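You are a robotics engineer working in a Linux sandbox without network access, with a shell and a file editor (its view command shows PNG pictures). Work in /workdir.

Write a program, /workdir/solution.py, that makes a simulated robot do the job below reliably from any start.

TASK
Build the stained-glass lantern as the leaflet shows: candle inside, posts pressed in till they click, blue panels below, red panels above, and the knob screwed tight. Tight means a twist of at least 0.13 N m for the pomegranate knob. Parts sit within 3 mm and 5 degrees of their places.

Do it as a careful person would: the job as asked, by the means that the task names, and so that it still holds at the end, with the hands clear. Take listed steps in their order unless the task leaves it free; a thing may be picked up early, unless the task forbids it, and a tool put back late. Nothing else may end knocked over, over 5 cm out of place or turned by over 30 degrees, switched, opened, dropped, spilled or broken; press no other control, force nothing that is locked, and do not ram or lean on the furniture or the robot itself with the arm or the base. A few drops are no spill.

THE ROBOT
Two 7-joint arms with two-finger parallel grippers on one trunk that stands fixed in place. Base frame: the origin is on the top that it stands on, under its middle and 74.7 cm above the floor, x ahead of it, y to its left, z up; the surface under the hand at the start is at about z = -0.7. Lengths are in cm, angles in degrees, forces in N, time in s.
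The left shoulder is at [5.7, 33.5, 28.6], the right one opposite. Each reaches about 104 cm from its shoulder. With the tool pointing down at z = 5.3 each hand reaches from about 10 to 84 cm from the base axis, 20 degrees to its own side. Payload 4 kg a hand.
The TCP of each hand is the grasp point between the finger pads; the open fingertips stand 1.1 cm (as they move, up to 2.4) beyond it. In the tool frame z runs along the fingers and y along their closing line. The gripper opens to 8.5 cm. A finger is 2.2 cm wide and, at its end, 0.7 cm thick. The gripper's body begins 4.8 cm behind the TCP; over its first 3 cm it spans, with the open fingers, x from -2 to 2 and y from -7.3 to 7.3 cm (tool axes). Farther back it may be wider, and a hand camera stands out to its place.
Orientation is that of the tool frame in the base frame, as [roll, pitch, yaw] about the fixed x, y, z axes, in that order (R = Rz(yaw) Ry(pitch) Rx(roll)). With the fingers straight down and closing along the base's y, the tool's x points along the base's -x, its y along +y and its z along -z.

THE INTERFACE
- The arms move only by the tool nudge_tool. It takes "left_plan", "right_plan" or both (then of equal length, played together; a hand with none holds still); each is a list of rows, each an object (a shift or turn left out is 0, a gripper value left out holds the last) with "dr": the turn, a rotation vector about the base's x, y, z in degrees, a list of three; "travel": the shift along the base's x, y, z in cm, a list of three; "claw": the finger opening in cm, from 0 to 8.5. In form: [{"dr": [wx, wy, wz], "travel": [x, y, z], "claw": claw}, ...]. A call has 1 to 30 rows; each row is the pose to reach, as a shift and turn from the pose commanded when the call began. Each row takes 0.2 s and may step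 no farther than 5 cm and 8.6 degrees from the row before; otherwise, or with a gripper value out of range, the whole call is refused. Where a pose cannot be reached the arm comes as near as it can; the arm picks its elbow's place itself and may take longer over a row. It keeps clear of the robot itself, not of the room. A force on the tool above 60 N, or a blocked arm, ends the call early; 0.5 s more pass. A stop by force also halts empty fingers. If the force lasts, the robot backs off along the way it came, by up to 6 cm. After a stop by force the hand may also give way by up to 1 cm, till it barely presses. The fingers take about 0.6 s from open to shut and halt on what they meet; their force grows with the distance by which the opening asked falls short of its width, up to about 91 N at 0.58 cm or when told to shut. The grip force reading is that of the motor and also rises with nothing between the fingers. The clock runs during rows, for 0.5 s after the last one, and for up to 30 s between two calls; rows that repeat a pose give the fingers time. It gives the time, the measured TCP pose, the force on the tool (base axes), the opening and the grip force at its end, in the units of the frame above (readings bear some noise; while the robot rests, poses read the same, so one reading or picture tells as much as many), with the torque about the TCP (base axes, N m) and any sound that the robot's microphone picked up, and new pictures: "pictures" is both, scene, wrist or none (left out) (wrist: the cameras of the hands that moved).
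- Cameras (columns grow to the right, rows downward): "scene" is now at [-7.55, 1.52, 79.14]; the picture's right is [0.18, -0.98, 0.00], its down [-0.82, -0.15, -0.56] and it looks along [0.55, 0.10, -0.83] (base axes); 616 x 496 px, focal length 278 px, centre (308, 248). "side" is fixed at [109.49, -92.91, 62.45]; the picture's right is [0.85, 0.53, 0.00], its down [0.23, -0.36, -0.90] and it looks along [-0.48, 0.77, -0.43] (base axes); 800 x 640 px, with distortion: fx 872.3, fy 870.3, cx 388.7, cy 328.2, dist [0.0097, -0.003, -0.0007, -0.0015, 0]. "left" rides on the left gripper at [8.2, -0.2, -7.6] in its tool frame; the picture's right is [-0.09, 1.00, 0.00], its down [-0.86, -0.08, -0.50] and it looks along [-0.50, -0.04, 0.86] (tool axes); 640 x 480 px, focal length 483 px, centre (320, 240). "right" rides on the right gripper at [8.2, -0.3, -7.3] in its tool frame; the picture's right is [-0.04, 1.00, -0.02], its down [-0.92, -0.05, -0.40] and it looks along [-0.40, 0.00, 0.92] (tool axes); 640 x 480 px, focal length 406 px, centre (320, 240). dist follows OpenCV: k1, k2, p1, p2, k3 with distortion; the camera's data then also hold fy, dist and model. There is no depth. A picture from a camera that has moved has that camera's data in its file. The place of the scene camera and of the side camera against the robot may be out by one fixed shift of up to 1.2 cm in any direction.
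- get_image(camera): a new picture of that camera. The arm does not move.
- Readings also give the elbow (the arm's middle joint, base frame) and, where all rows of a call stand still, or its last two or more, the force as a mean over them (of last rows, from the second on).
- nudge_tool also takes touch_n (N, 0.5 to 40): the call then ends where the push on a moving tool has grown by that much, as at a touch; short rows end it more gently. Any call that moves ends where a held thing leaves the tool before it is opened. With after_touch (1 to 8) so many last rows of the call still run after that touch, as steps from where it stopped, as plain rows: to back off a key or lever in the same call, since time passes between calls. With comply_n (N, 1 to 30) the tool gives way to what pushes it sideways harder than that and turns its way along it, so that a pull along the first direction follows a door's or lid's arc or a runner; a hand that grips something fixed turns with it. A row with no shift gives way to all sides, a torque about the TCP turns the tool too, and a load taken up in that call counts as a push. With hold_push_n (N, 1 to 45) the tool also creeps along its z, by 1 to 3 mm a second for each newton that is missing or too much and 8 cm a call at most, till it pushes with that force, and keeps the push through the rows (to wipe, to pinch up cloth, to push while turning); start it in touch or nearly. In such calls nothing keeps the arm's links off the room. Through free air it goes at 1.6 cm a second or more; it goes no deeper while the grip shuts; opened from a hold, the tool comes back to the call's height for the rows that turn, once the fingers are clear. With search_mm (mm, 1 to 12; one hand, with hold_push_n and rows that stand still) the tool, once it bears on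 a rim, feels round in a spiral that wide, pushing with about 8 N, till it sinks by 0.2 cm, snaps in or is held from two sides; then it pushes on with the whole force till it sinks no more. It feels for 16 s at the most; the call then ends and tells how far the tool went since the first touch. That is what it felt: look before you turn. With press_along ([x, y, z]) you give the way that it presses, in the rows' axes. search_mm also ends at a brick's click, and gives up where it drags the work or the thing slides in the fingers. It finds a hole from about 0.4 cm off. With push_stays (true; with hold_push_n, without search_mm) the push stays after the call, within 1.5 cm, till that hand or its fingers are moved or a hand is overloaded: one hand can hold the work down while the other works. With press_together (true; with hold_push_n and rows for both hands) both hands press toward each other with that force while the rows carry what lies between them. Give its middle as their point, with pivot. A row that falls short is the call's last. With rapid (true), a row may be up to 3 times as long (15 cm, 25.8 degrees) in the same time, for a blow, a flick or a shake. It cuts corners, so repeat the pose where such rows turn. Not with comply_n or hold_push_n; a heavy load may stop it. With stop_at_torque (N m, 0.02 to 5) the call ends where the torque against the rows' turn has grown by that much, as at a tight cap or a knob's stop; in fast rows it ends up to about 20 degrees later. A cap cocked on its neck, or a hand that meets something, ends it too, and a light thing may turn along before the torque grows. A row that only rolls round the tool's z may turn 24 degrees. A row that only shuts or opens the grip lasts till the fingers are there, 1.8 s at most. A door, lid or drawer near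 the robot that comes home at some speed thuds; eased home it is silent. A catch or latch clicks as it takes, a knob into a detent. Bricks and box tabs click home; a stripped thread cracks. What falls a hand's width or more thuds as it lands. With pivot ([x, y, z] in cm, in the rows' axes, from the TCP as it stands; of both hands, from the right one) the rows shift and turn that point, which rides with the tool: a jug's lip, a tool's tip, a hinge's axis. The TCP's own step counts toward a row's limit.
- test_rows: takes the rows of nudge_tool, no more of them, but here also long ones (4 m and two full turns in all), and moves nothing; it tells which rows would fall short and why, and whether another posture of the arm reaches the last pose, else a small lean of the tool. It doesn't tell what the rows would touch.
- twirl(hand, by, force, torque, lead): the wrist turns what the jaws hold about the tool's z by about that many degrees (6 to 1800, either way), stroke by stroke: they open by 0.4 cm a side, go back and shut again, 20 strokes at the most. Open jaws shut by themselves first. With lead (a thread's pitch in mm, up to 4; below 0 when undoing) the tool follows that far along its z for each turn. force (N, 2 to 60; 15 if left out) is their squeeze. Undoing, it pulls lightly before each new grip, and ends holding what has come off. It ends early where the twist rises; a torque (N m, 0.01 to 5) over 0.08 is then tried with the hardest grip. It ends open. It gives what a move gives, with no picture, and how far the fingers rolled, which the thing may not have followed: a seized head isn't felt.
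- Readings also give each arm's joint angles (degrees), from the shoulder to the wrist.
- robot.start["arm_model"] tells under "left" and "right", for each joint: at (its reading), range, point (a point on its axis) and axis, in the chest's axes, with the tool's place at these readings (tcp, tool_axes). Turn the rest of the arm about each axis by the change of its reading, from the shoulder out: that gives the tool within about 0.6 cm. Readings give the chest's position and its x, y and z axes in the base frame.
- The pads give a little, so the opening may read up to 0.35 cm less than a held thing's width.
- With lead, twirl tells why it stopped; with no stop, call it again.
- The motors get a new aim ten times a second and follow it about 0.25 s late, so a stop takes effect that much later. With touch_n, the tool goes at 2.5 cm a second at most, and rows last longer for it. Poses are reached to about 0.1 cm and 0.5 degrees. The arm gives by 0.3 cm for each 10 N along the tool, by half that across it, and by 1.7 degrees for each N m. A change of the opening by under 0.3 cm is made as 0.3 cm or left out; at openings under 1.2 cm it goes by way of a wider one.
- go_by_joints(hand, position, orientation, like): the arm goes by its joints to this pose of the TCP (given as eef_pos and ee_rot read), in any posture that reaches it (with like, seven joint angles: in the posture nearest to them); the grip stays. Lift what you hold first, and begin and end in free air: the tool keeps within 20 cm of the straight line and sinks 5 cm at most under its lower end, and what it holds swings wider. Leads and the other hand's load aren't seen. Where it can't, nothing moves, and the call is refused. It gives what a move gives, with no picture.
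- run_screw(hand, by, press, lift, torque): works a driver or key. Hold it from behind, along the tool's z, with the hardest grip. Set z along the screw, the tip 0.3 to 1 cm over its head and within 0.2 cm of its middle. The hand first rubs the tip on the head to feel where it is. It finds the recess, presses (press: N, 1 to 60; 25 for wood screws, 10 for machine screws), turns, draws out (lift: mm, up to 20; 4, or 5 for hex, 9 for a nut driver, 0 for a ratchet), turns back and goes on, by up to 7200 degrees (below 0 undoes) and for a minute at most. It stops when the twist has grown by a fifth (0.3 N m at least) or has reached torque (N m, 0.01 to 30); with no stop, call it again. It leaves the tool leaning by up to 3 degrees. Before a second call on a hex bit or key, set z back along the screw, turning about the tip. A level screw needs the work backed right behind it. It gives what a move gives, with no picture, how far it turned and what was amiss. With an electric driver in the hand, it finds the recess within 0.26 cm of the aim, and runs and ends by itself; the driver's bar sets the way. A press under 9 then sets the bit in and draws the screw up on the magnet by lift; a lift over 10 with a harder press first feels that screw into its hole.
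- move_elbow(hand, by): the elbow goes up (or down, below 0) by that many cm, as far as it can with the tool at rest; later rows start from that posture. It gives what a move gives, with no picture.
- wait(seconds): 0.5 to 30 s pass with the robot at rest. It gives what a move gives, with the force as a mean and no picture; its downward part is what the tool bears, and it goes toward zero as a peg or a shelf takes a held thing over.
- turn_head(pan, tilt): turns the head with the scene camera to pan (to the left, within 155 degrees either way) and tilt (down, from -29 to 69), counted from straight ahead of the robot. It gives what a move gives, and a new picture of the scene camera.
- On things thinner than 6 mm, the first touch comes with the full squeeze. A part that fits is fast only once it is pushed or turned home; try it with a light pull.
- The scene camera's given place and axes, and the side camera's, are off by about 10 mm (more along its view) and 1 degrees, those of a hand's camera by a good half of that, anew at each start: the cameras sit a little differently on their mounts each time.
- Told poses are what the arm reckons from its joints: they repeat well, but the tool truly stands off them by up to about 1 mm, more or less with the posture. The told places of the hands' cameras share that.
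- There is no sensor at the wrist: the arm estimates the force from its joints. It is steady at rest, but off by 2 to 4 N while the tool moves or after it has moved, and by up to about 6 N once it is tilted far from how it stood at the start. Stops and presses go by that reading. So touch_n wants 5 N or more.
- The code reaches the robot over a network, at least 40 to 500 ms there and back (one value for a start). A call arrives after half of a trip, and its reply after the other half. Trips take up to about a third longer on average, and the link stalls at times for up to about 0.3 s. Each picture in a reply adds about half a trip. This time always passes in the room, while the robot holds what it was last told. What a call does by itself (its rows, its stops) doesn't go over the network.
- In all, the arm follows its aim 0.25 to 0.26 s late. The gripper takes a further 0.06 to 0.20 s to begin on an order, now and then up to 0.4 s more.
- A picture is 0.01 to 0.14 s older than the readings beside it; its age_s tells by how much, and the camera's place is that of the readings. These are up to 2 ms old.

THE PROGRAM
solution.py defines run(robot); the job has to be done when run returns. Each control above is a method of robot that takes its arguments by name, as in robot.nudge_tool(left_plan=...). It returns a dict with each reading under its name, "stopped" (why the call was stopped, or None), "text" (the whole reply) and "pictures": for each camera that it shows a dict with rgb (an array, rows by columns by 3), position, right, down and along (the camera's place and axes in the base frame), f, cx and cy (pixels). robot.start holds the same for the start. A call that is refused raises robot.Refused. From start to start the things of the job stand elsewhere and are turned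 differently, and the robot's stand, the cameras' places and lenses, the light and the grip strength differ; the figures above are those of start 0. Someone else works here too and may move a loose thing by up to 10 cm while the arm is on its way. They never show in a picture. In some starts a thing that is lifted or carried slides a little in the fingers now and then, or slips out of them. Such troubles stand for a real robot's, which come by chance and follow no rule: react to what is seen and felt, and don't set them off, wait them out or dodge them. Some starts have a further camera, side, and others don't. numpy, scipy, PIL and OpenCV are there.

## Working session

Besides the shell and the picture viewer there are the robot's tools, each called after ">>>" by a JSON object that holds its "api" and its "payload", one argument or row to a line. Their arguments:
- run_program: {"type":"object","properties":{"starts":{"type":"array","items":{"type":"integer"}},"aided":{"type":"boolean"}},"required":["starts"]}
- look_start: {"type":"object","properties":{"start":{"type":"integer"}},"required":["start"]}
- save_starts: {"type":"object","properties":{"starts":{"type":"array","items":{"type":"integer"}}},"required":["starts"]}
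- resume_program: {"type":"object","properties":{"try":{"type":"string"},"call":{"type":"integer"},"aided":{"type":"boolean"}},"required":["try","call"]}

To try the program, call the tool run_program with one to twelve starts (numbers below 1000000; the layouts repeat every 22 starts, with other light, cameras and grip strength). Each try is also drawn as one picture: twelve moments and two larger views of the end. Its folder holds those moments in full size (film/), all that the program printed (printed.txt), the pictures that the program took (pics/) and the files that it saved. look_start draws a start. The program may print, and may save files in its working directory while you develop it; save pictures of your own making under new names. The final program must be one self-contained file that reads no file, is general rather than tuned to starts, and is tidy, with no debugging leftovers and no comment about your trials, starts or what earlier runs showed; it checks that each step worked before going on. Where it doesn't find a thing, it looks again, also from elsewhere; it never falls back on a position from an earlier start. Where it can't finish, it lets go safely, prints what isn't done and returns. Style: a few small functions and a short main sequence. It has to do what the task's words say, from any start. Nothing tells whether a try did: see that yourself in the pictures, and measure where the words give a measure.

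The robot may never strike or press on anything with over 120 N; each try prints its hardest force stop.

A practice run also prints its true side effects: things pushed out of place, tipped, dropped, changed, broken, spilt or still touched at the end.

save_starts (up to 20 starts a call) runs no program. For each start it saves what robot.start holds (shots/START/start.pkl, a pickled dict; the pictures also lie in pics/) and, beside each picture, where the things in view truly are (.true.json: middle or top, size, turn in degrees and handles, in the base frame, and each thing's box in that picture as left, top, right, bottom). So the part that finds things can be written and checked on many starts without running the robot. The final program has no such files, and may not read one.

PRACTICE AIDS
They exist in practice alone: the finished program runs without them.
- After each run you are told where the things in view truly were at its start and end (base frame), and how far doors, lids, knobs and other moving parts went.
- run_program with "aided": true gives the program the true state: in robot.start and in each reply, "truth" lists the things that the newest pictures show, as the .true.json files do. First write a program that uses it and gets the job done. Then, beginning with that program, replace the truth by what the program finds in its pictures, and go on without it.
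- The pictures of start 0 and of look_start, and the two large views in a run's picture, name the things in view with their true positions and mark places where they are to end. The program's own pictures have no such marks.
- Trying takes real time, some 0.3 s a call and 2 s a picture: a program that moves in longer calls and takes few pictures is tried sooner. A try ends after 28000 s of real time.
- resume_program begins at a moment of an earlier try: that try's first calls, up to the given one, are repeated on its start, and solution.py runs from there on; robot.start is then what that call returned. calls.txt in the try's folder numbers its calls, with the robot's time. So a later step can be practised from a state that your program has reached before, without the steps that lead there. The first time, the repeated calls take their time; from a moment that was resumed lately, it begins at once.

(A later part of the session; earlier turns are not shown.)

View /tmp/m.png

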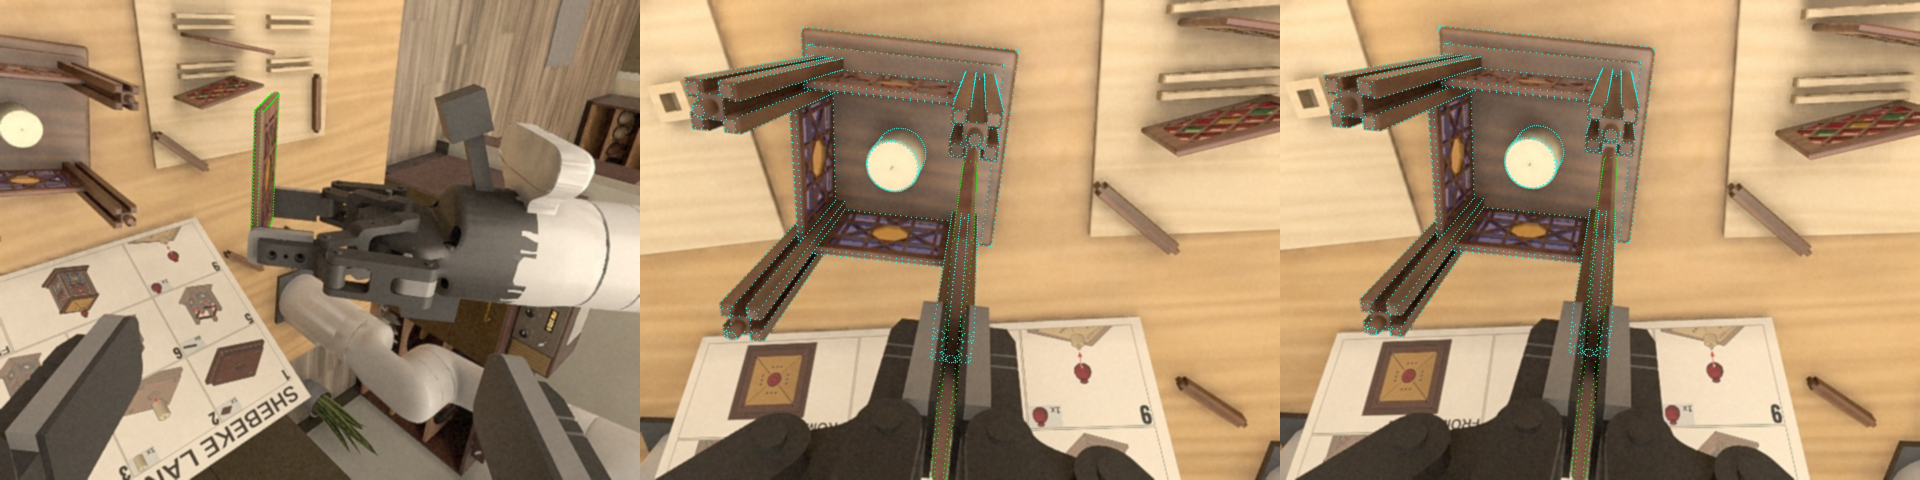

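```bash
cd /workdir; R=runs/032_start118; sed -E 's/review \[[0-9, ]+\]/review/; s/stops so far: 1, the hardest at 74 N//' $R/log.txt | awk '$1>=580' | grep -vE "go_by_joints" | cut -c1-250 | head -40; sed -n '463,472p' $R/calls.txt | tr '\n' ';'; grep -E "fit sight|true in" $R/log.txt | awk '$1>=410 && $1<=463' | cut -c1-90 | awk 'NR%4!=1'; wc -l tmp/chk.txt; awk '{k=$3; n[k]++; if($7>s[k])s[k]=$7; if(!(k in l)||$5<l[k])l[k]=$5; if(!(k in o)||$11<o[k])o[k]=$11; if(!(k in w)||$14<w[k])w[k]=$14; if($15>p[k])p[k]=$15} END{for(k in n)print k,n[k],"maxshift",s[k],"min lantern",l[k],"min old",o[k],"min new",w[k],"max proud",p[k]}' tmp/chk.txt
```

```text
580 1555     r  {'touch_n': 7} [45.19, -3.27, 35.23] F [0.4, 1.9, -2.9] M -0.28 w 2.52 0.1 
581 1556     r  {'touch_n': 7} [45.21, -3.3, 35.28] F [0.4, 2.1, -3.0] M -0.28 w 2.52 0.1 
582 1558     r  {} [45.21, -3.29, 35.28] F [0.9, 3.5, -1.5] M -0.32 w 0.48 28.8 
583 1560     l  {} [40.75, 1.01, 33.0] F [1.5, 0.6, 0.6] M -0.05 w 7.55 0.1 
585 1564   fit hand_over 0.79 d[-0.05  0.04  0.06] r[0.8 0.9 0.2] [0.55]
589 1575      true in hand [-0.14  0.07 -0.02] tilt 0
591 1578      true in hand [-0.07  0.04 -0.08] tilt 0
591 1579   TROUBLE in sight the lantern is not where it was
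591 1579   fit sight 0.70 d[ 0.  0. -0.] r[-0.  0.  0.] [0.65 0.53 0.47]
591 1579   fit sight 0.09 d[-0.3   0.08 -0.  ] r[ 0.   0.  -0.5] [0.08 0.07 0.07]
592 1581     l  {} [33.95, 49.93, 39.99] F [2.2, 1.2, 1.1] M 0.22 w 7.55 0.1 
596 1597     r  {'touch_n': 6} [59.31, -40.0, 7.24] F [-1.1, 3.6, 1.3] M -0.01 w 0.48 29.2  / stopped in row 13: touch
596 1597    left [ 0.08 -0.    0.24] of 2.0
597 1598     r  {} [59.31, -40.0, 7.23] F [-1.0, 3.5, 0.6] M -0.03 w 2.48 0.0 
598 1600   TROUBLE in carry_out the lantern is not where it was
598 1600   TROUBLE in advance the lantern is not where it was
598 1600 PRINT Looking again: the lantern is not where it was
640 1695   review missing {} base [54.59 10.15 -0.70] y127.0 t0.0 []
640 1695 ADVANCE blue panel [ 16   8 -61  95  32  74 -77] [10  1 44 89 -1 90 43]
647 1729   TROUBLE in inspect the blue panel is not where it was
647 1729   fit inspect 0.23 d[ 0.09 -0.26  0.03] r[ 0.  -0.  -0.7] [0.23 0.18 0.18]
647 1729   TROUBLE in advance the blue panel is not where it was
647 1729 PRINT Looking again: the blue panel is not where it was
648 1733 PRINT to do ['blue panel', 'rail', 'red panel', 'frame', 'roof', 'knob']
648 1733 PRINT calls 648 wall 1733
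463 1088.1 s get_image;464 1090.4 s nudge_tool;465 1092.7 s nudge_tool;466 1095.5 s nudge_tool;467 1101.0 s nudge_tool;468 1103.9 s nudge_tool;469 1106.7 s nudge_tool;470 1110.7 s nudge_tool;471 1115.2 s nudge_tool;472 1118.3 s nudge_tool;414  988      true in hand [-0.31 -0.04 -0.35] tilt 4
414  989   fit sight 0.46 d[0.   0.   0.25] r[-0. -0.  0.] [0.46 0.46 0.42]
414  989   fit sight 0.72 d[-0.11 -0.1   0.  ] r[-0.   0.   0.8] [0.72 0.72 0.72]
421 1003      true in hand [-0.26 -0.07 -0.28] tilt 3
421 1004   fit sight 0.76 d[ 0.   -0.    0.25] r[-0.  0.  0.] [0.74 0.72 0.72]
421 1004   fit sight 0.73 d[ 0.01 -0.01  0.  ] r[-0.  0.  0.] [0.73 0.72 0.72]
428 1020      true in hand [-0.26 -0.06 -0.31] tilt 4
428 1021   fit sight 0.70 d[-0. -0.  0.] r[ 0. -0. -0.] [0.68 0.65 0.64]
428 1021   fit sight 0.71 d[-0.   -0.01  0.  ] r[-0.  0.  0.] [0.71 0.71 0.71]
435 1040      true in hand [-1.23 -0.05 -0.46] tilt 22
435 1041   fit sight 0.32 d[ 0. -0. -0.] r[ 0.  0. -0.] [0.29 0.26 0.23]
435 1041   fit sight 0.71 d[-0.24 -0.25  0.  ] r[-0.   0.   2.2] [0.71 0.71 0.43]
442 1054      true in hand [-1.13 -0.05 -0.7 ] tilt 22
442 1055   fit sight 0.40 d[ 0.  0. -0.] r[-0.  0.  0.] [0.38 0.34 0.3 ]
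442 1055   fit sight 0.70 d[-0.01 -0.01  0.  ] r[-0.  0.  0.] [0.7 0.7 0.7]
449 1068      true in hand [-1.19 -0.02 -0.9 ] tilt 22
449 1069   fit sight 0.41 d[ 0. -0.  0.] r[ 0.  0. -0.] [0.41 0.38 0.34]
449 1069   fit sight 0.71 d[ 0.   -0.01  0.  ] r[-0.  0.  0.] [0.71 0.71 0.71]
456 1085      true in hand [-1.21 -0.03 -1.23] tilt 22
456 1085   fit sight 0.41 d[ 0. -0. -0.] r[ 0.  0. -0.] [0.4  0.39 0.38]
456 1085   fit sight 0.71 d[ 0.1  -0.05  0.  ] r[-0.   0.   0.7] [0.71 0.71 0.71]
463 1101      true in hand [-1.7  -0.08 -1.26] tilt 32
463 1102   fit sight 0.30 d[0. 0. 0.] r[-0.  0.  0.] [0.3  0.29 0.26]
463 1102   fit sight 0.29 d[-0.02 -0.2  -0.  ] r[ 0.  -0.  -0.6] [0.29 0.28 0.27]
255 tmp/chk.txt
rail 51 maxshift 0.05 min lantern 0.54 min old 0.55 min new 0.56 max proud 0.12
frame 11 maxshift 0.05 min lantern 0.58 min old 0.72 min new 0.72 max proud 0.13
redpanel 47 maxshift 0.04 min lantern 0.55 min old 0.57 min new 0.54 max proud 0.24
candle 16 maxshift 0.18 min lantern 0.61 min old 0.69 min new 0.74 max proud 0.12
roof 11 maxshift 0.06 min lantern 0.58 min old 0.64 min new 0.64 max proud 0.17
bluepanel 57 maxshift 0.11 min lantern 0.59 min old 0.54 min new 0.54 max proud 0.08
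post 62 maxshift 0.25 min lantern 0.65 min old 0.36 min new 0.64 max proud 0.14
```

```bash
cd /workdir && wc -l src/*.py && cat build.sh && cat tmp/r.py && cat dev/hooks.py
```

```text
   80 src/10_geometry.py
  144 src/20_shapes.py
  148 src/25_parts.py
  105 src/30_vision.py
  100 src/35_find.py
   32 src/37_heights.py
  147 src/40_arm.py
   72 src/45_calibrate.py
  214 src/50_table.py
  205 src/60_plan.py
  310 src/70_job.py
 1557 total
#!/bin/sh
cd /workdir; cat src/[0-9]*.py dev/hooks.py $1 > solution.py; python -m py_compile solution.py
RESUME='/workdir/runs/030_start118/s321.pkl'
PATIENCE=3
def resumed(b):
    _td=b.table.to_do; b.table.to_do=lambda: (_td() if _td()[0].name in('blue panel','rail') else [])
    b.build(); b.park(); print('to do',[k.name for k in _td()])


# ================= development hooks (not part of the final program)
import pickle, time, os, traceback
np.set_printoptions(precision=2,suppress=True,linewidth=200)
_LOG=open('log.txt','w'); _T0=time.time(); _N=[0]; _LOUD=[]
def log(*a): print('%3d %4.0f'%(_N[0],time.time()-_T0),*a,file=_LOG,flush=True)
def show(T): return '[%.2f %.2f %.2f] y%.1f t%.1f'%(*T[:3,3],heading(T[:3,0]),np.degrees(np.arccos(np.clip(abs(T[2,2]),-1,1))))
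def dshow(A,B): s,t=change(A,B); return 'd%s r%s'%(s,t.round(1))
class _Robot:
    def __init__(s,r): s.r=r; s.start=r.start; s.Refused=r.Refused
    def __getattr__(s,k):
        def f(**kw):
            try: out=getattr(s.r,k)(**kw)
            except s.r.Refused as e: log('REFUSED',k,e); raise
            _N[0]+=1
            if k=='get_image':
                p=out['pictures'][kw['camera']]; cv2.imwrite('v%03d.jpg'%_N[0],p['rgb'][:,:,::-1],[1,96]); s.truth=out.get('truth')
            else:
                h=kw.get('hand') or ('left' if 'left_plan' in kw else 'right'); o={a:b for a,b in kw.items() if 'plan' not in a}
                if o or out['stopped'] or out.get('heard') or 'reach' in out['text'] or len(kw.get(h+'_plan',[]))==2 or _LOUD:
                    extra=[l for l in out['text'].split('\n') if not l.startswith(('left_','right_','left joints','right joints','chest','head ','time_s'))]
                    log('   ',h[0],k if k!='nudge_tool' else '',o,out[h+'_eef_pos'],'F',out[h+'_wrist_force'],'M',out[h+'_moment'][2],'w',out[h+'_grip_width'],out[h+'_gripper_force'],' / '.join(extra).replace('the force on the tool changed by as much as was asked; the commanded pose now lies on the row\'s line, as far along as the tool got','touch').replace(' (left hand)','').replace(' (right hand)','')[:330])
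            return out
        return f
_look=Arm.look
def _l(self):
    v=_look(self); v.n=_N[0]; pickle.dump(dict(tool=v.tool,mount=v.mount,wood=v.wood,focal=v.focal,centre=v.centre,width=self.width,held=self.held and (self.held.kind.name,self.held.pose),truth=self.robot.truth),open('v%03d.pkl'%v.n,'wb'))
    if self.held and self.robot.truth:
        k=self.held.kind; P=v.tool@self.held.pose; V=np.vstack(k.shape.pieces); c=apply(P,(V.max(0)+V.min(0))/2)
        x=min(self.robot.truth,key=lambda x:norm(x['centre']-c))
        if norm(x['centre']-c)<3: log('     true in hand',(x['centre']-c)@P[:3,:3],'tilt',x['tilt'])
    return v
Arm.look=_l
def overlay(view,items,tag):
    z=2; im=cv2.resize((255*(view.image[:,:,::-1].clip(0,255)/255)**.7).astype('u1'),None,fx=z,fy=z,interpolation=cv2.INTER_CUBIC)
    for (shape,T),col in zip(items,[(0,255,0),(255,255,0),(0,0,255)]*9):
        M=inv(view.camera)@T
        for u in view.pixels(M,shape.points[shape.visible(inv(M)[:3,3])]):
            if abs(u).max()<1e4: cv2.circle(im,tuple(np.round((u+.5)*z-.5).astype(int)),1,col,-1)
    cv2.imwrite('o%03d_%s.jpg'%(view.n,tag.replace(' ','')),im)
_FITS=[]; _fit=fit
def fit(shape,T,views,*a,**k):
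    r=_fit(shape,T,views,*a,**k); _FITS.append((shape,T,views,*r)); del _FITS[:-200]; return r
def report(tag):
    groups={}
    for f in _FITS: groups.setdefault(len(f[0].points),[]).append(f)
    per={}
    for g in groups.values():
        b=max(g,key=last); log('  fit',tag,'%.2f'%b[4],dshow(np.eye(4),inv(g[0][1])@b[3]),np.array(sorted(x[4] for x in g)[-2:-5:-1]) if len(g)>1 else '')
        for v in b[2]: per.setdefault(v.n,[v,[]])[1].append((b[0],b[3])); per[v.n][0]=v
    for v,items in per.values(): overlay(v,items,tag)
    _FITS.clear()
def wrap(cls,name,before=None,after=None):
    if not hasattr(cls,name): return
    f=getattr(cls,name)
    def g(*a,**k):
        if before: before(*a,**k)
        try: r=f(*a,**k)
        except Trouble as e:
            log('  TROUBLE in',name,e)
            if after and 0<len(_FITS)<150: report(name)
            raise
        if after: after(r,*a,**k)
        return r
    setattr(cls,name,g)
for _n in ('inspect','sight','check_seat','hand_over'): wrap(Builder,_n,lambda *a,**k:_FITS.clear(),lambda r,*a,_n=_n,**k:report(_n))
def _plan(b,part,p):
    log('  plan',p.start.arm.name,part.kind.name,('SEAT' if p.seated else 'SLIDE' if p.sliding else 'RELAY')+' HANDOVER'*bool(p.meeting),'grasp',show(p.start.grasp.pose),'open %.1f'%p.start.grasp.opening,'from',show(p.start.pose),'to',show(p.goal.pose))
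wrap(Builder,'carry_out',_plan)
wrap(Builder,'tighten',lambda *a:_LOUD.append(1),lambda r,*a:(log('  TORQUE',r),_LOUD.clear()))
def _upd(r,t,views,*a,**k):
    log('  review',[v.n for v in views],'missing',{n:t.missing(k) for n,k in t.kinds.items() if t.missing(k)>0},'base',show(t.base),[(x.kind.name,show(x.pose)) for x in t.loose if x not in t._old] if t._old else '')
wrap(Table,'review',lambda t,*a,**k:setattr(t,'_old',list(t.loose)),_upd)
_lower=Arm.lower
def _low(a,T,h,*x,**k):
    r=_lower(a,T,h,*x,**k); log('   left',(a.pose-T)[:3,3],'of %.1f'%h); return r
Arm.lower=_low
def print(*a,file=None,**k):
    import builtins; builtins.print(*a,file=file,**k)
    if file is None: log('PRINT',*a)
def state(b):
    t=b.table; P=lambda L:[(x.kind.name,x.pose,x.redness) for x in L]
    return dict(base=t.base,size=t.size,level=t.level,built=P(t.built),loose=P(t.loose),fixtures=P(t.fixtures),n=_N[0],
        arms=[{k:v for k,v in vars(a).items() if k not in ('robot','reply','held')} for a in b.arms])
def _inst(b,name,*a): pickle.dump(state(b),open('s%03d.pkl'%_N[0],'wb')); log('ADVANCE',name.name,*[np.round(a.joints).astype(int) for a in b.arms])
wrap(Builder,'advance',_inst)
wrap(Builder,'__init__',None,lambda r,b,*a:log('stock',len(b.table.loose),len(b.table.fixtures),'base',show(b.table.base),'size %.3f'%state(b)['size']))
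def restore(b,robot,s):
    b.robot=robot; b.arms=[]
    for d in s['arms']:
        a=Arm.__new__(Arm); vars(a).update(d); a.robot=robot; a.held=None; a.read(robot.start); b.arms.append(a)
    t=b.table=Table(s['base'],s['size'],[]); t.level=s['level']
    for k in ('built','loose','fixtures'): setattr(t,k,[Thing(t.kinds[n],*T) for n,*T in s[k]])
    _N[0]=s['n']; b.spot,b.shifts=t.base,cycle((5,0,-3))
def resumed(b): b.build(); b.park(); print('to do',[k.name for k in b.table.to_do()])
_run=run
def run(robot):
    cv2.setNumThreads(1)
    robot=_Robot(robot)
    try:
        if 'RESUME' in globals():
            b=Builder.__new__(Builder); s=pickle.load(open(RESUME,'rb'))
            if 'left_eef_pos' not in robot.start: robot.start=robot.r.wait(seconds=.5); s['n']+=1
            restore(b,robot,s); resumed(b)
        else: _run(robot)
    except Exception: print(traceback.format_exc()[-400:])
    print('calls',_N[0],'wall %.0f'%(time.time()-_T0))
```

```bash
cd /workdir && cat src/70_job.py
```

```text
# ---------------------------------------------------------------- the job

SEARCH = np.vstack([np.zeros((2, 3)), ring(0.12, 0, n=4), rect(0.13, 0.13, 0), ring(0.28, 0, n=4)])
PUSHES = {"candle": (15, 28, 40), "post": (18, 28, 40, 40), "frame": (15, 28), "roof": (15, 28), "knob": ()}
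LEAD = 0.125  # the pitch of the knob's thread
TIGHT = 0.2  # N m that must be felt on the knob; this leaves room for the reading's error
PATIENCE = 15  # mishaps after which the job is given up


class Builder:
    """Both arms at work."""

    def __init__(self, robot):
        self.robot, self.arms = robot, [Arm(robot, "left"), Arm(robot, "right")]
        for arm in self.arms:
            arm.unwind()
        (left, right), bases, sizes = zip(*map(calibrate, self.arms))
        self.table = Table(placed(bases[0], np.mean(bases, 0)[:3, 3]), np.mean(sizes), self.arms)
        self.table.take_stock(left, right)
        self.spot, self.shifts = self.table.base, cycle((5, 0, -3))

    def nearest_first(self, T):
        return sorted(self.arms, key=lambda arm: norm(T[:3, 3] - arm.shoulder))

    def park(self, but=None):
        for arm in self.arms:
            if arm is not but and not arm.held and not near(arm.pose, arm.home, 1, 5):
                arm.travel(arm.home, self.table.heights())

    def go(self, arm, T, claw=None):
        self.park(but=arm)
        arm.travel(T, self.table.heights(), claw)

    # looking

    def views_from(self, arm, choices):
        """One picture for each list of tool poses, from the first of them that the hand can take."""
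        views, heights, hand = [], self.table.heights(), hand_points(8.5)
        for poses in choices:
            for T in poses:
                clear = arm.reaches(T) and heights.gap(heights.roomy, apply(T, hand)) > 0.9
                if clear and arm.route(arm.pose, T, heights, 8.5, None):
                    self.go(arm, T, 8.5)
                    views.append(arm.look())
                    break
        return views

    def close_views(self, part, hold):
        """Pictures from both sides of a hold, if possible from where nothing hides the part."""
        ways = list(product(((7, 0), (4.5, 0), (2, 0), (2, -15), (0, -25), (-2, -15)), (8, 12, 16)))
        sides = ([hold.tool @ pose((0, side * y, -back), (side * roll, 0, 0)) for (y, roll), back in ways] for side in (1, -1))
        return self.views_from(hold.arm, [sorted(poses, key=lambda T: self.table.hidden(part, T @ hold.arm.mount)) for poses in sides])

    def inspect(self, part, hold):
        seen, score = self.table.refit(part, self.close_views(part, hold), part.poses_nearby(), (8, 6, 4, 3, 2))
        if score < 0.36:
            self.table.loose.remove(part)
            raise Trouble(f"the {part.kind.name} is not where it was")
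        part.pose = seen.pose

    def sight(self, arm, T):
        """Sees, from two places near T, how the part sits in the hand and where the lantern stands."""
        held, views = arm.held, [arm.look_from(pose(aside) @ T) for aside in ((0.7, 0.8, 1.5), (0, 0, 0))]
        held.pose = slip(held, views) @ held.pose
        hidden = fingers(arm.width) + [apply(held.pose, piece) for piece in held.kind.shape.pieces]
        if not self.table.refit_lantern([view.mask_out(hidden) for view in views]):
            raise Trouble("the lantern is not where it was")

    def check_seat(self, part, hold, short):
        """Sees that a part which was let go is in its place. Short is how far above it the hand felt it stop."""
        views = self.close_views(part, hold)
        self.table.refit_lantern(views, added=[Thing(part.kind, self.table.fastened)])  # a push may have shifted it
        seat = self.table.base @ self.table.fastened
        T, score = fit(self.table.screened(part, seat), seat, views, (.03, .03, .3, .5, .5, .3))
        proud = apply(T - seat, part.kind.shape.points)[:, 2].max()
        if score < 0.3 or proud > (0.28 if short > 0.28 else 0.5):
            raise Trouble(f"the {part.kind.name} does not sit in its place")
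        self.table.build_in(part, seat)

    def look_again(self):
        """Looks from all round at the place of a mishap and at that half of the table; if need be, at the other half."""
        arms = self.nearest_first(self.spot)
        overhead = [arms[0].over(z * UP, 180 + twist) for z, twist in product((30, 36, 42), (0, 60, -60))]
        views = self.views_from(arms[0], [pose((*self.spot[:2, 3], 0), lean) @ overhead for lean in ring(18, 0, n=6)])
        for arm, standards in zip(arms, [(CERTAIN, SURE, SURE), (CERTAIN, LIKELY, DOUBTFUL)]):
            self.park()
            arm.unwind()
            views += survey(arm, next(self.shifts))
            self.table.review(views, standards)
            if all(self.table.missing(kind) <= 0 for kind in self.table.to_do()):
                break
        if len(self.table.built) == 1 and remoteness(self.arms, self.table.base) > REACH + 1:
            self.table.loose.append(Thing(self.table.built.pop().kind, self.table.base))

    # handling

    def grasp(self, hold, part):
        """Closes in and grips. To hold a panel by its edges, the fingertips have to bear on what it lies on."""
        arm, grasp, kind = hold.arm, hold.grasp, part.kind
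        by_edges = grasp.width > 6
        arm.move(hold.tool @ pose(0.45 * by_edges * UP), 0.3 if by_edges else 0.5, touch_n=7)
        if (inv(hold.tool) @ arm.pose)[2, 3] < -0.25 or not near(arm.pose, hold.tool, 0.7, 2):
            raise Trouble(f"the hand met something on its way to the {kind.name}")
        if by_edges:
            arm.grip(grasp.width - 0.15)
        arm.grip(0)
        if abs(arm.width - grasp.width) > 0.3 or arm.reply[arm.name + "_gripper_force"] < 10:
            raise Trouble(f"the hand missed the {kind.name}")
        # The pads centre and square the part; along and across them it stays as it was.
        shift, turn = change(grasp.pose, inv(placed(hold.pose, part.pose[:3, 3])) @ arm.pose)
        closing = np.outer(grasp.pose[:3, 1], grasp.pose[:3, 1])
        T = placed(pose(turn=closing @ turn) @ grasp.pose, grasp.pose[:3, 3] + shift - closing @ shift)
        arm.held = Thing(kind, inv(T))

    def pick(self, part, hold):
        self.go(hold.arm, hold.tool @ BACK, hold.grasp.opening)
        self.grasp(hold, part)
        self.table.loose.remove(part)
        hold.arm.move(raised(hold.arm.pose, 2.5), 0.9)

    def release(self, hold):
        hold.arm.held = None
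        hold.arm.grip(hold.grasp.opening)
        hold.arm.move(hold.arm.pose @ BACK, 1.5)

    def hand_over(self, giver, taker):
        kind, afar = giver.arm.held.kind, taker.tool @ pose(-15 * UP)
        self.go(giver.arm, giver.pose @ inv(giver.arm.held.pose))
        self.go(taker.arm, afar, 8.5)
        views = [taker.arm.look_from(afar @ pose((0, y, 0))) for y in (4, -4)]
        shape = kind.shape.behind([(Shape(fingers(giver.arm.width)), inv(taker.pose) @ giver.arm.pose)])
        taker.pose = max((fit(shape, raised(taker.pose, -d), views, (.2, .2, .2, 1, 1, 1)) for d in (0, 0.5)), key=last)[0]
        taker.arm.move(afar, claw=taker.grasp.opening)
        self.grasp(taker, Thing(kind, taker.pose))
        self.release(giver)
        giver.arm.move(giver.arm.pose @ BACK @ BACK)

    def set_down(self, part, hold):
        T = hold.pose @ inv(hold.arm.held.pose)
        self.go(hold.arm, raised(T, 2))
        hold.arm.lower(T, 2)
        self.release(hold)
        self.table.loose.insert(0, Thing(part.kind, hold.pose, part.redness))

    def slide(self, part, plan):
        arm, above = plan.start.arm, raised(plan.start.tool, 0.3)
        self.go(arm, above @ BACK, plan.start.grasp.opening)
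        arm.move(above, 0.5, touch_n=6)
        if plan.sliding is DRAG:
            arm.lower(raised(above, -1), 1)
        arm.move(pose((plan.goal.pose - part.pose)[:3, 3] * [1, 1, 0]) @ arm.pose, 0.25, **plan.sliding)
        arm.move(arm.pose @ BACK, 1.5)
        part.pose = plan.goal.pose

    def press(self, arm, T):
        """Pushes the held part toward T with growing force till it is home; gives the height left."""
        name = arm.held.kind.name
        for force in PUSHES.get(name, (12,)):
            if "snap" in arm.heard or name != "post" and (arm.pose - T)[2, 3] < 0.15:
                break
            arm.move(raised(arm.pose, -3.4), 0.15, touch_n=force)
        return (arm.pose - T)[2, 3]

    def insert(self, hold):
        """Lowers the part into its seat, trying a little to the side where it meets a rim; gives the height left."""
        arm, kind, seat = hold.arm, hold.arm.held.kind, inv(self.table.base) @ hold.pose
        inside = min(1.2, kind.entry - 0.35)

        def tool(aside=(0, 0, 0)):
            return hold.pose @ pose(aside) @ inv(arm.held.pose)

        self.go(arm, raised(tool(), kind.entry + 2 * HOVER))
        arm.heard = ""
        for aside in SEARCH:
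            self.sight(arm, raised(tool(), kind.entry + HOVER))
            hold.pose = self.table.base @ seat
            arm.move(raised(tool(aside), kind.entry + 0.7))
            short = arm.lower(tool(aside), kind.entry + 0.7)
            if short < (kind.entry + 0.15 if kind.name == "candle" else inside):  # it may be tight from the very mouth
                short = self.press(arm, tool(aside))
            if short < inside and (kind.name != "post" or "snap" in arm.heard):
                return short
            arm.move(raised(tool(aside), kind.entry + HOVER), 1)
        raise Trouble(f"the {kind.name} would not go in")

    def tighten(self, arm):
        """Twists the knob on, a little more each time, and tells whether the torque that it bore was enough."""
        for angle, depth in ((4, 0), (6, 0), (8, 0.1), (10, 0.1)):
            arm.grip(0)
            arm.follow([raised(arm.pose, -depth) @ yawed(min(a, angle)) for a in np.arange(0, angle + 1, 0.4)])
            loaded = arm.torque
            arm.grip(4)
            if loaded - arm.torque > TIGHT:
                return True
        return False

    def screw_knob(self, hold, short):
        """Runs the knob down its thread, setting the hand back on its axis after each turn."""
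        arm, T, roll = hold.arm, hold.pose @ inv(hold.arm.held.pose), hold.arm.joints[6]
        arm.held = None
        for _ in range(14):
            arm.read(self.robot.twirl(hand=arm.name, by=360, force=15, lead=10 * LEAD, torque=TIGHT))
            short, stopped = short - LEAD * arm.reply["fingers rolled"] / 360, arm.reply["stopped"]
            if arm.width < 1:
                break
            arm.roll_to(roll)
            arm.move(raised(T, max(short, -0.1)), 1)
            if (stopped or short < -0.3) and self.tighten(arm):
                return short
        raise Trouble("the knob did not come tight")

    def seat(self, part, hold):
        short = self.insert(hold)
        part.pose = raised(hold.pose, short)
        self.table.loose.append(part)
        if part.kind.name == "knob":
            short = self.screw_knob(hold, short)
        self.table.fastened = inv(self.table.base) @ hold.pose
        self.release(hold)
        self.check_seat(part, hold, short)

    def carry_out(self, part, plan):
        """Follows a plan. After a mishap empty hands draw back, and a part that is still held is put down."""
        if plan.sliding:
            return self.slide(part, plan)
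        try:
            self.pick(part, plan.start)
            if plan.meeting:
                self.hand_over(*plan.meeting)
            if plan.seated:
                self.seat(part, plan.goal)
            else:
                self.set_down(part, plan.goal)
        except Trouble:
            self.spot = plan.start.arm.pose
            holds = {hold.arm: hold for hold in (plan.goal, plan.start)}.values()
            for hold in sorted(holds, key=lambda hold: bool(hold.arm.held)):
                if not hold.arm.held:
                    self.release(hold)
                elif hold is plan.start:
                    self.set_down(part, hold)
                else:
                    for goal in Planner([hold.arm], self.table, part).holds([hold], self.table.free_places(part)[:60]):
                        self.set_down(part, goal)
            raise

    def let_go(self):
        """Lowers whatever is still held onto what is under it."""
        for arm in self.arms:
            if arm.held:
                arm.held = None
                arm.move(raised(arm.pose, self.table.level - arm.pose[2, 3]), 0.5, touch_n=6)
                arm.grip(min(arm.width + 1.5, 8.5))
                arm.move(arm.pose @ BACK, 1.5)

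    def next_move(self, parts):
        """A part and a plan: to seat one of these parts, to move one to a better place, or to clear one's neighbour."""
        planner = cache(lambda part: Planner(self.nearest_first(part.pose), self.table, part))
        methods = Planner.to_seat, Planner.to_seat_by_other_hand, Planner.to_better_place, Planner.free
        for method, part in chain(product(methods, parts), zip(cycle([Planner.out_of_the_way]), self.table.neighbours(parts))):
            if plan := method(planner(part)):
                return part, plan
        for part in parts:  # they may have been seen wrongly
            self.spot = part.pose
            self.table.loose.remove(part)
        raise Trouble(f"no {self.table.to_do()[0].name} is found where a hand can take it")

    def advance(self, kind):
        """Makes one move toward seating a part of this kind."""
        parts = [part for part in self.table.loose if part.kind is kind]
        parts = [part for part in parts if not part.doubtful] or parts
        if kind.name == "base" and parts and remoteness(self.arms, parts[0].pose) < REACH:
            self.table.base = parts[0].pose
            return self.table.build_in(parts[0], parts[0].pose)
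        part, plan = self.next_move(parts)
        for arm in self.arms:
            if abs(arm.joints[2]) > 50:  # the upper arm winds itself up little by little
                arm.unwind()
        self.spot = part.pose
        self.inspect(part, plan.start)
        self.carry_out(*self.next_move([part] if part in parts else parts))

    def build(self):
        mishaps, unsure = 0, False
        for _ in range(80):
            try:
                if unsure:
                    self.look_again()
                if not self.table.to_do() or mishaps > PATIENCE:
                    break
                self.advance(self.table.to_do()[0])
                unsure = False
            except (Trouble, self.robot.Refused) as trouble:
                print("Looking again:", trouble)
                mishaps, unsure = mishaps + 1, mishaps < PATIENCE
                self.let_go()


def run(robot):
    builder = None
    try:
        builder = Builder(robot)
        builder.build()
        builder.park()
    except (Trouble, robot.Refused) as trouble:
        print("Stopped:", trouble)
    undone = [kind.name for kind in builder.table.to_do()] if builder else STEPS
    print("Not done: " + ", ".join(undone) if undone else "The lantern is built.")
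```

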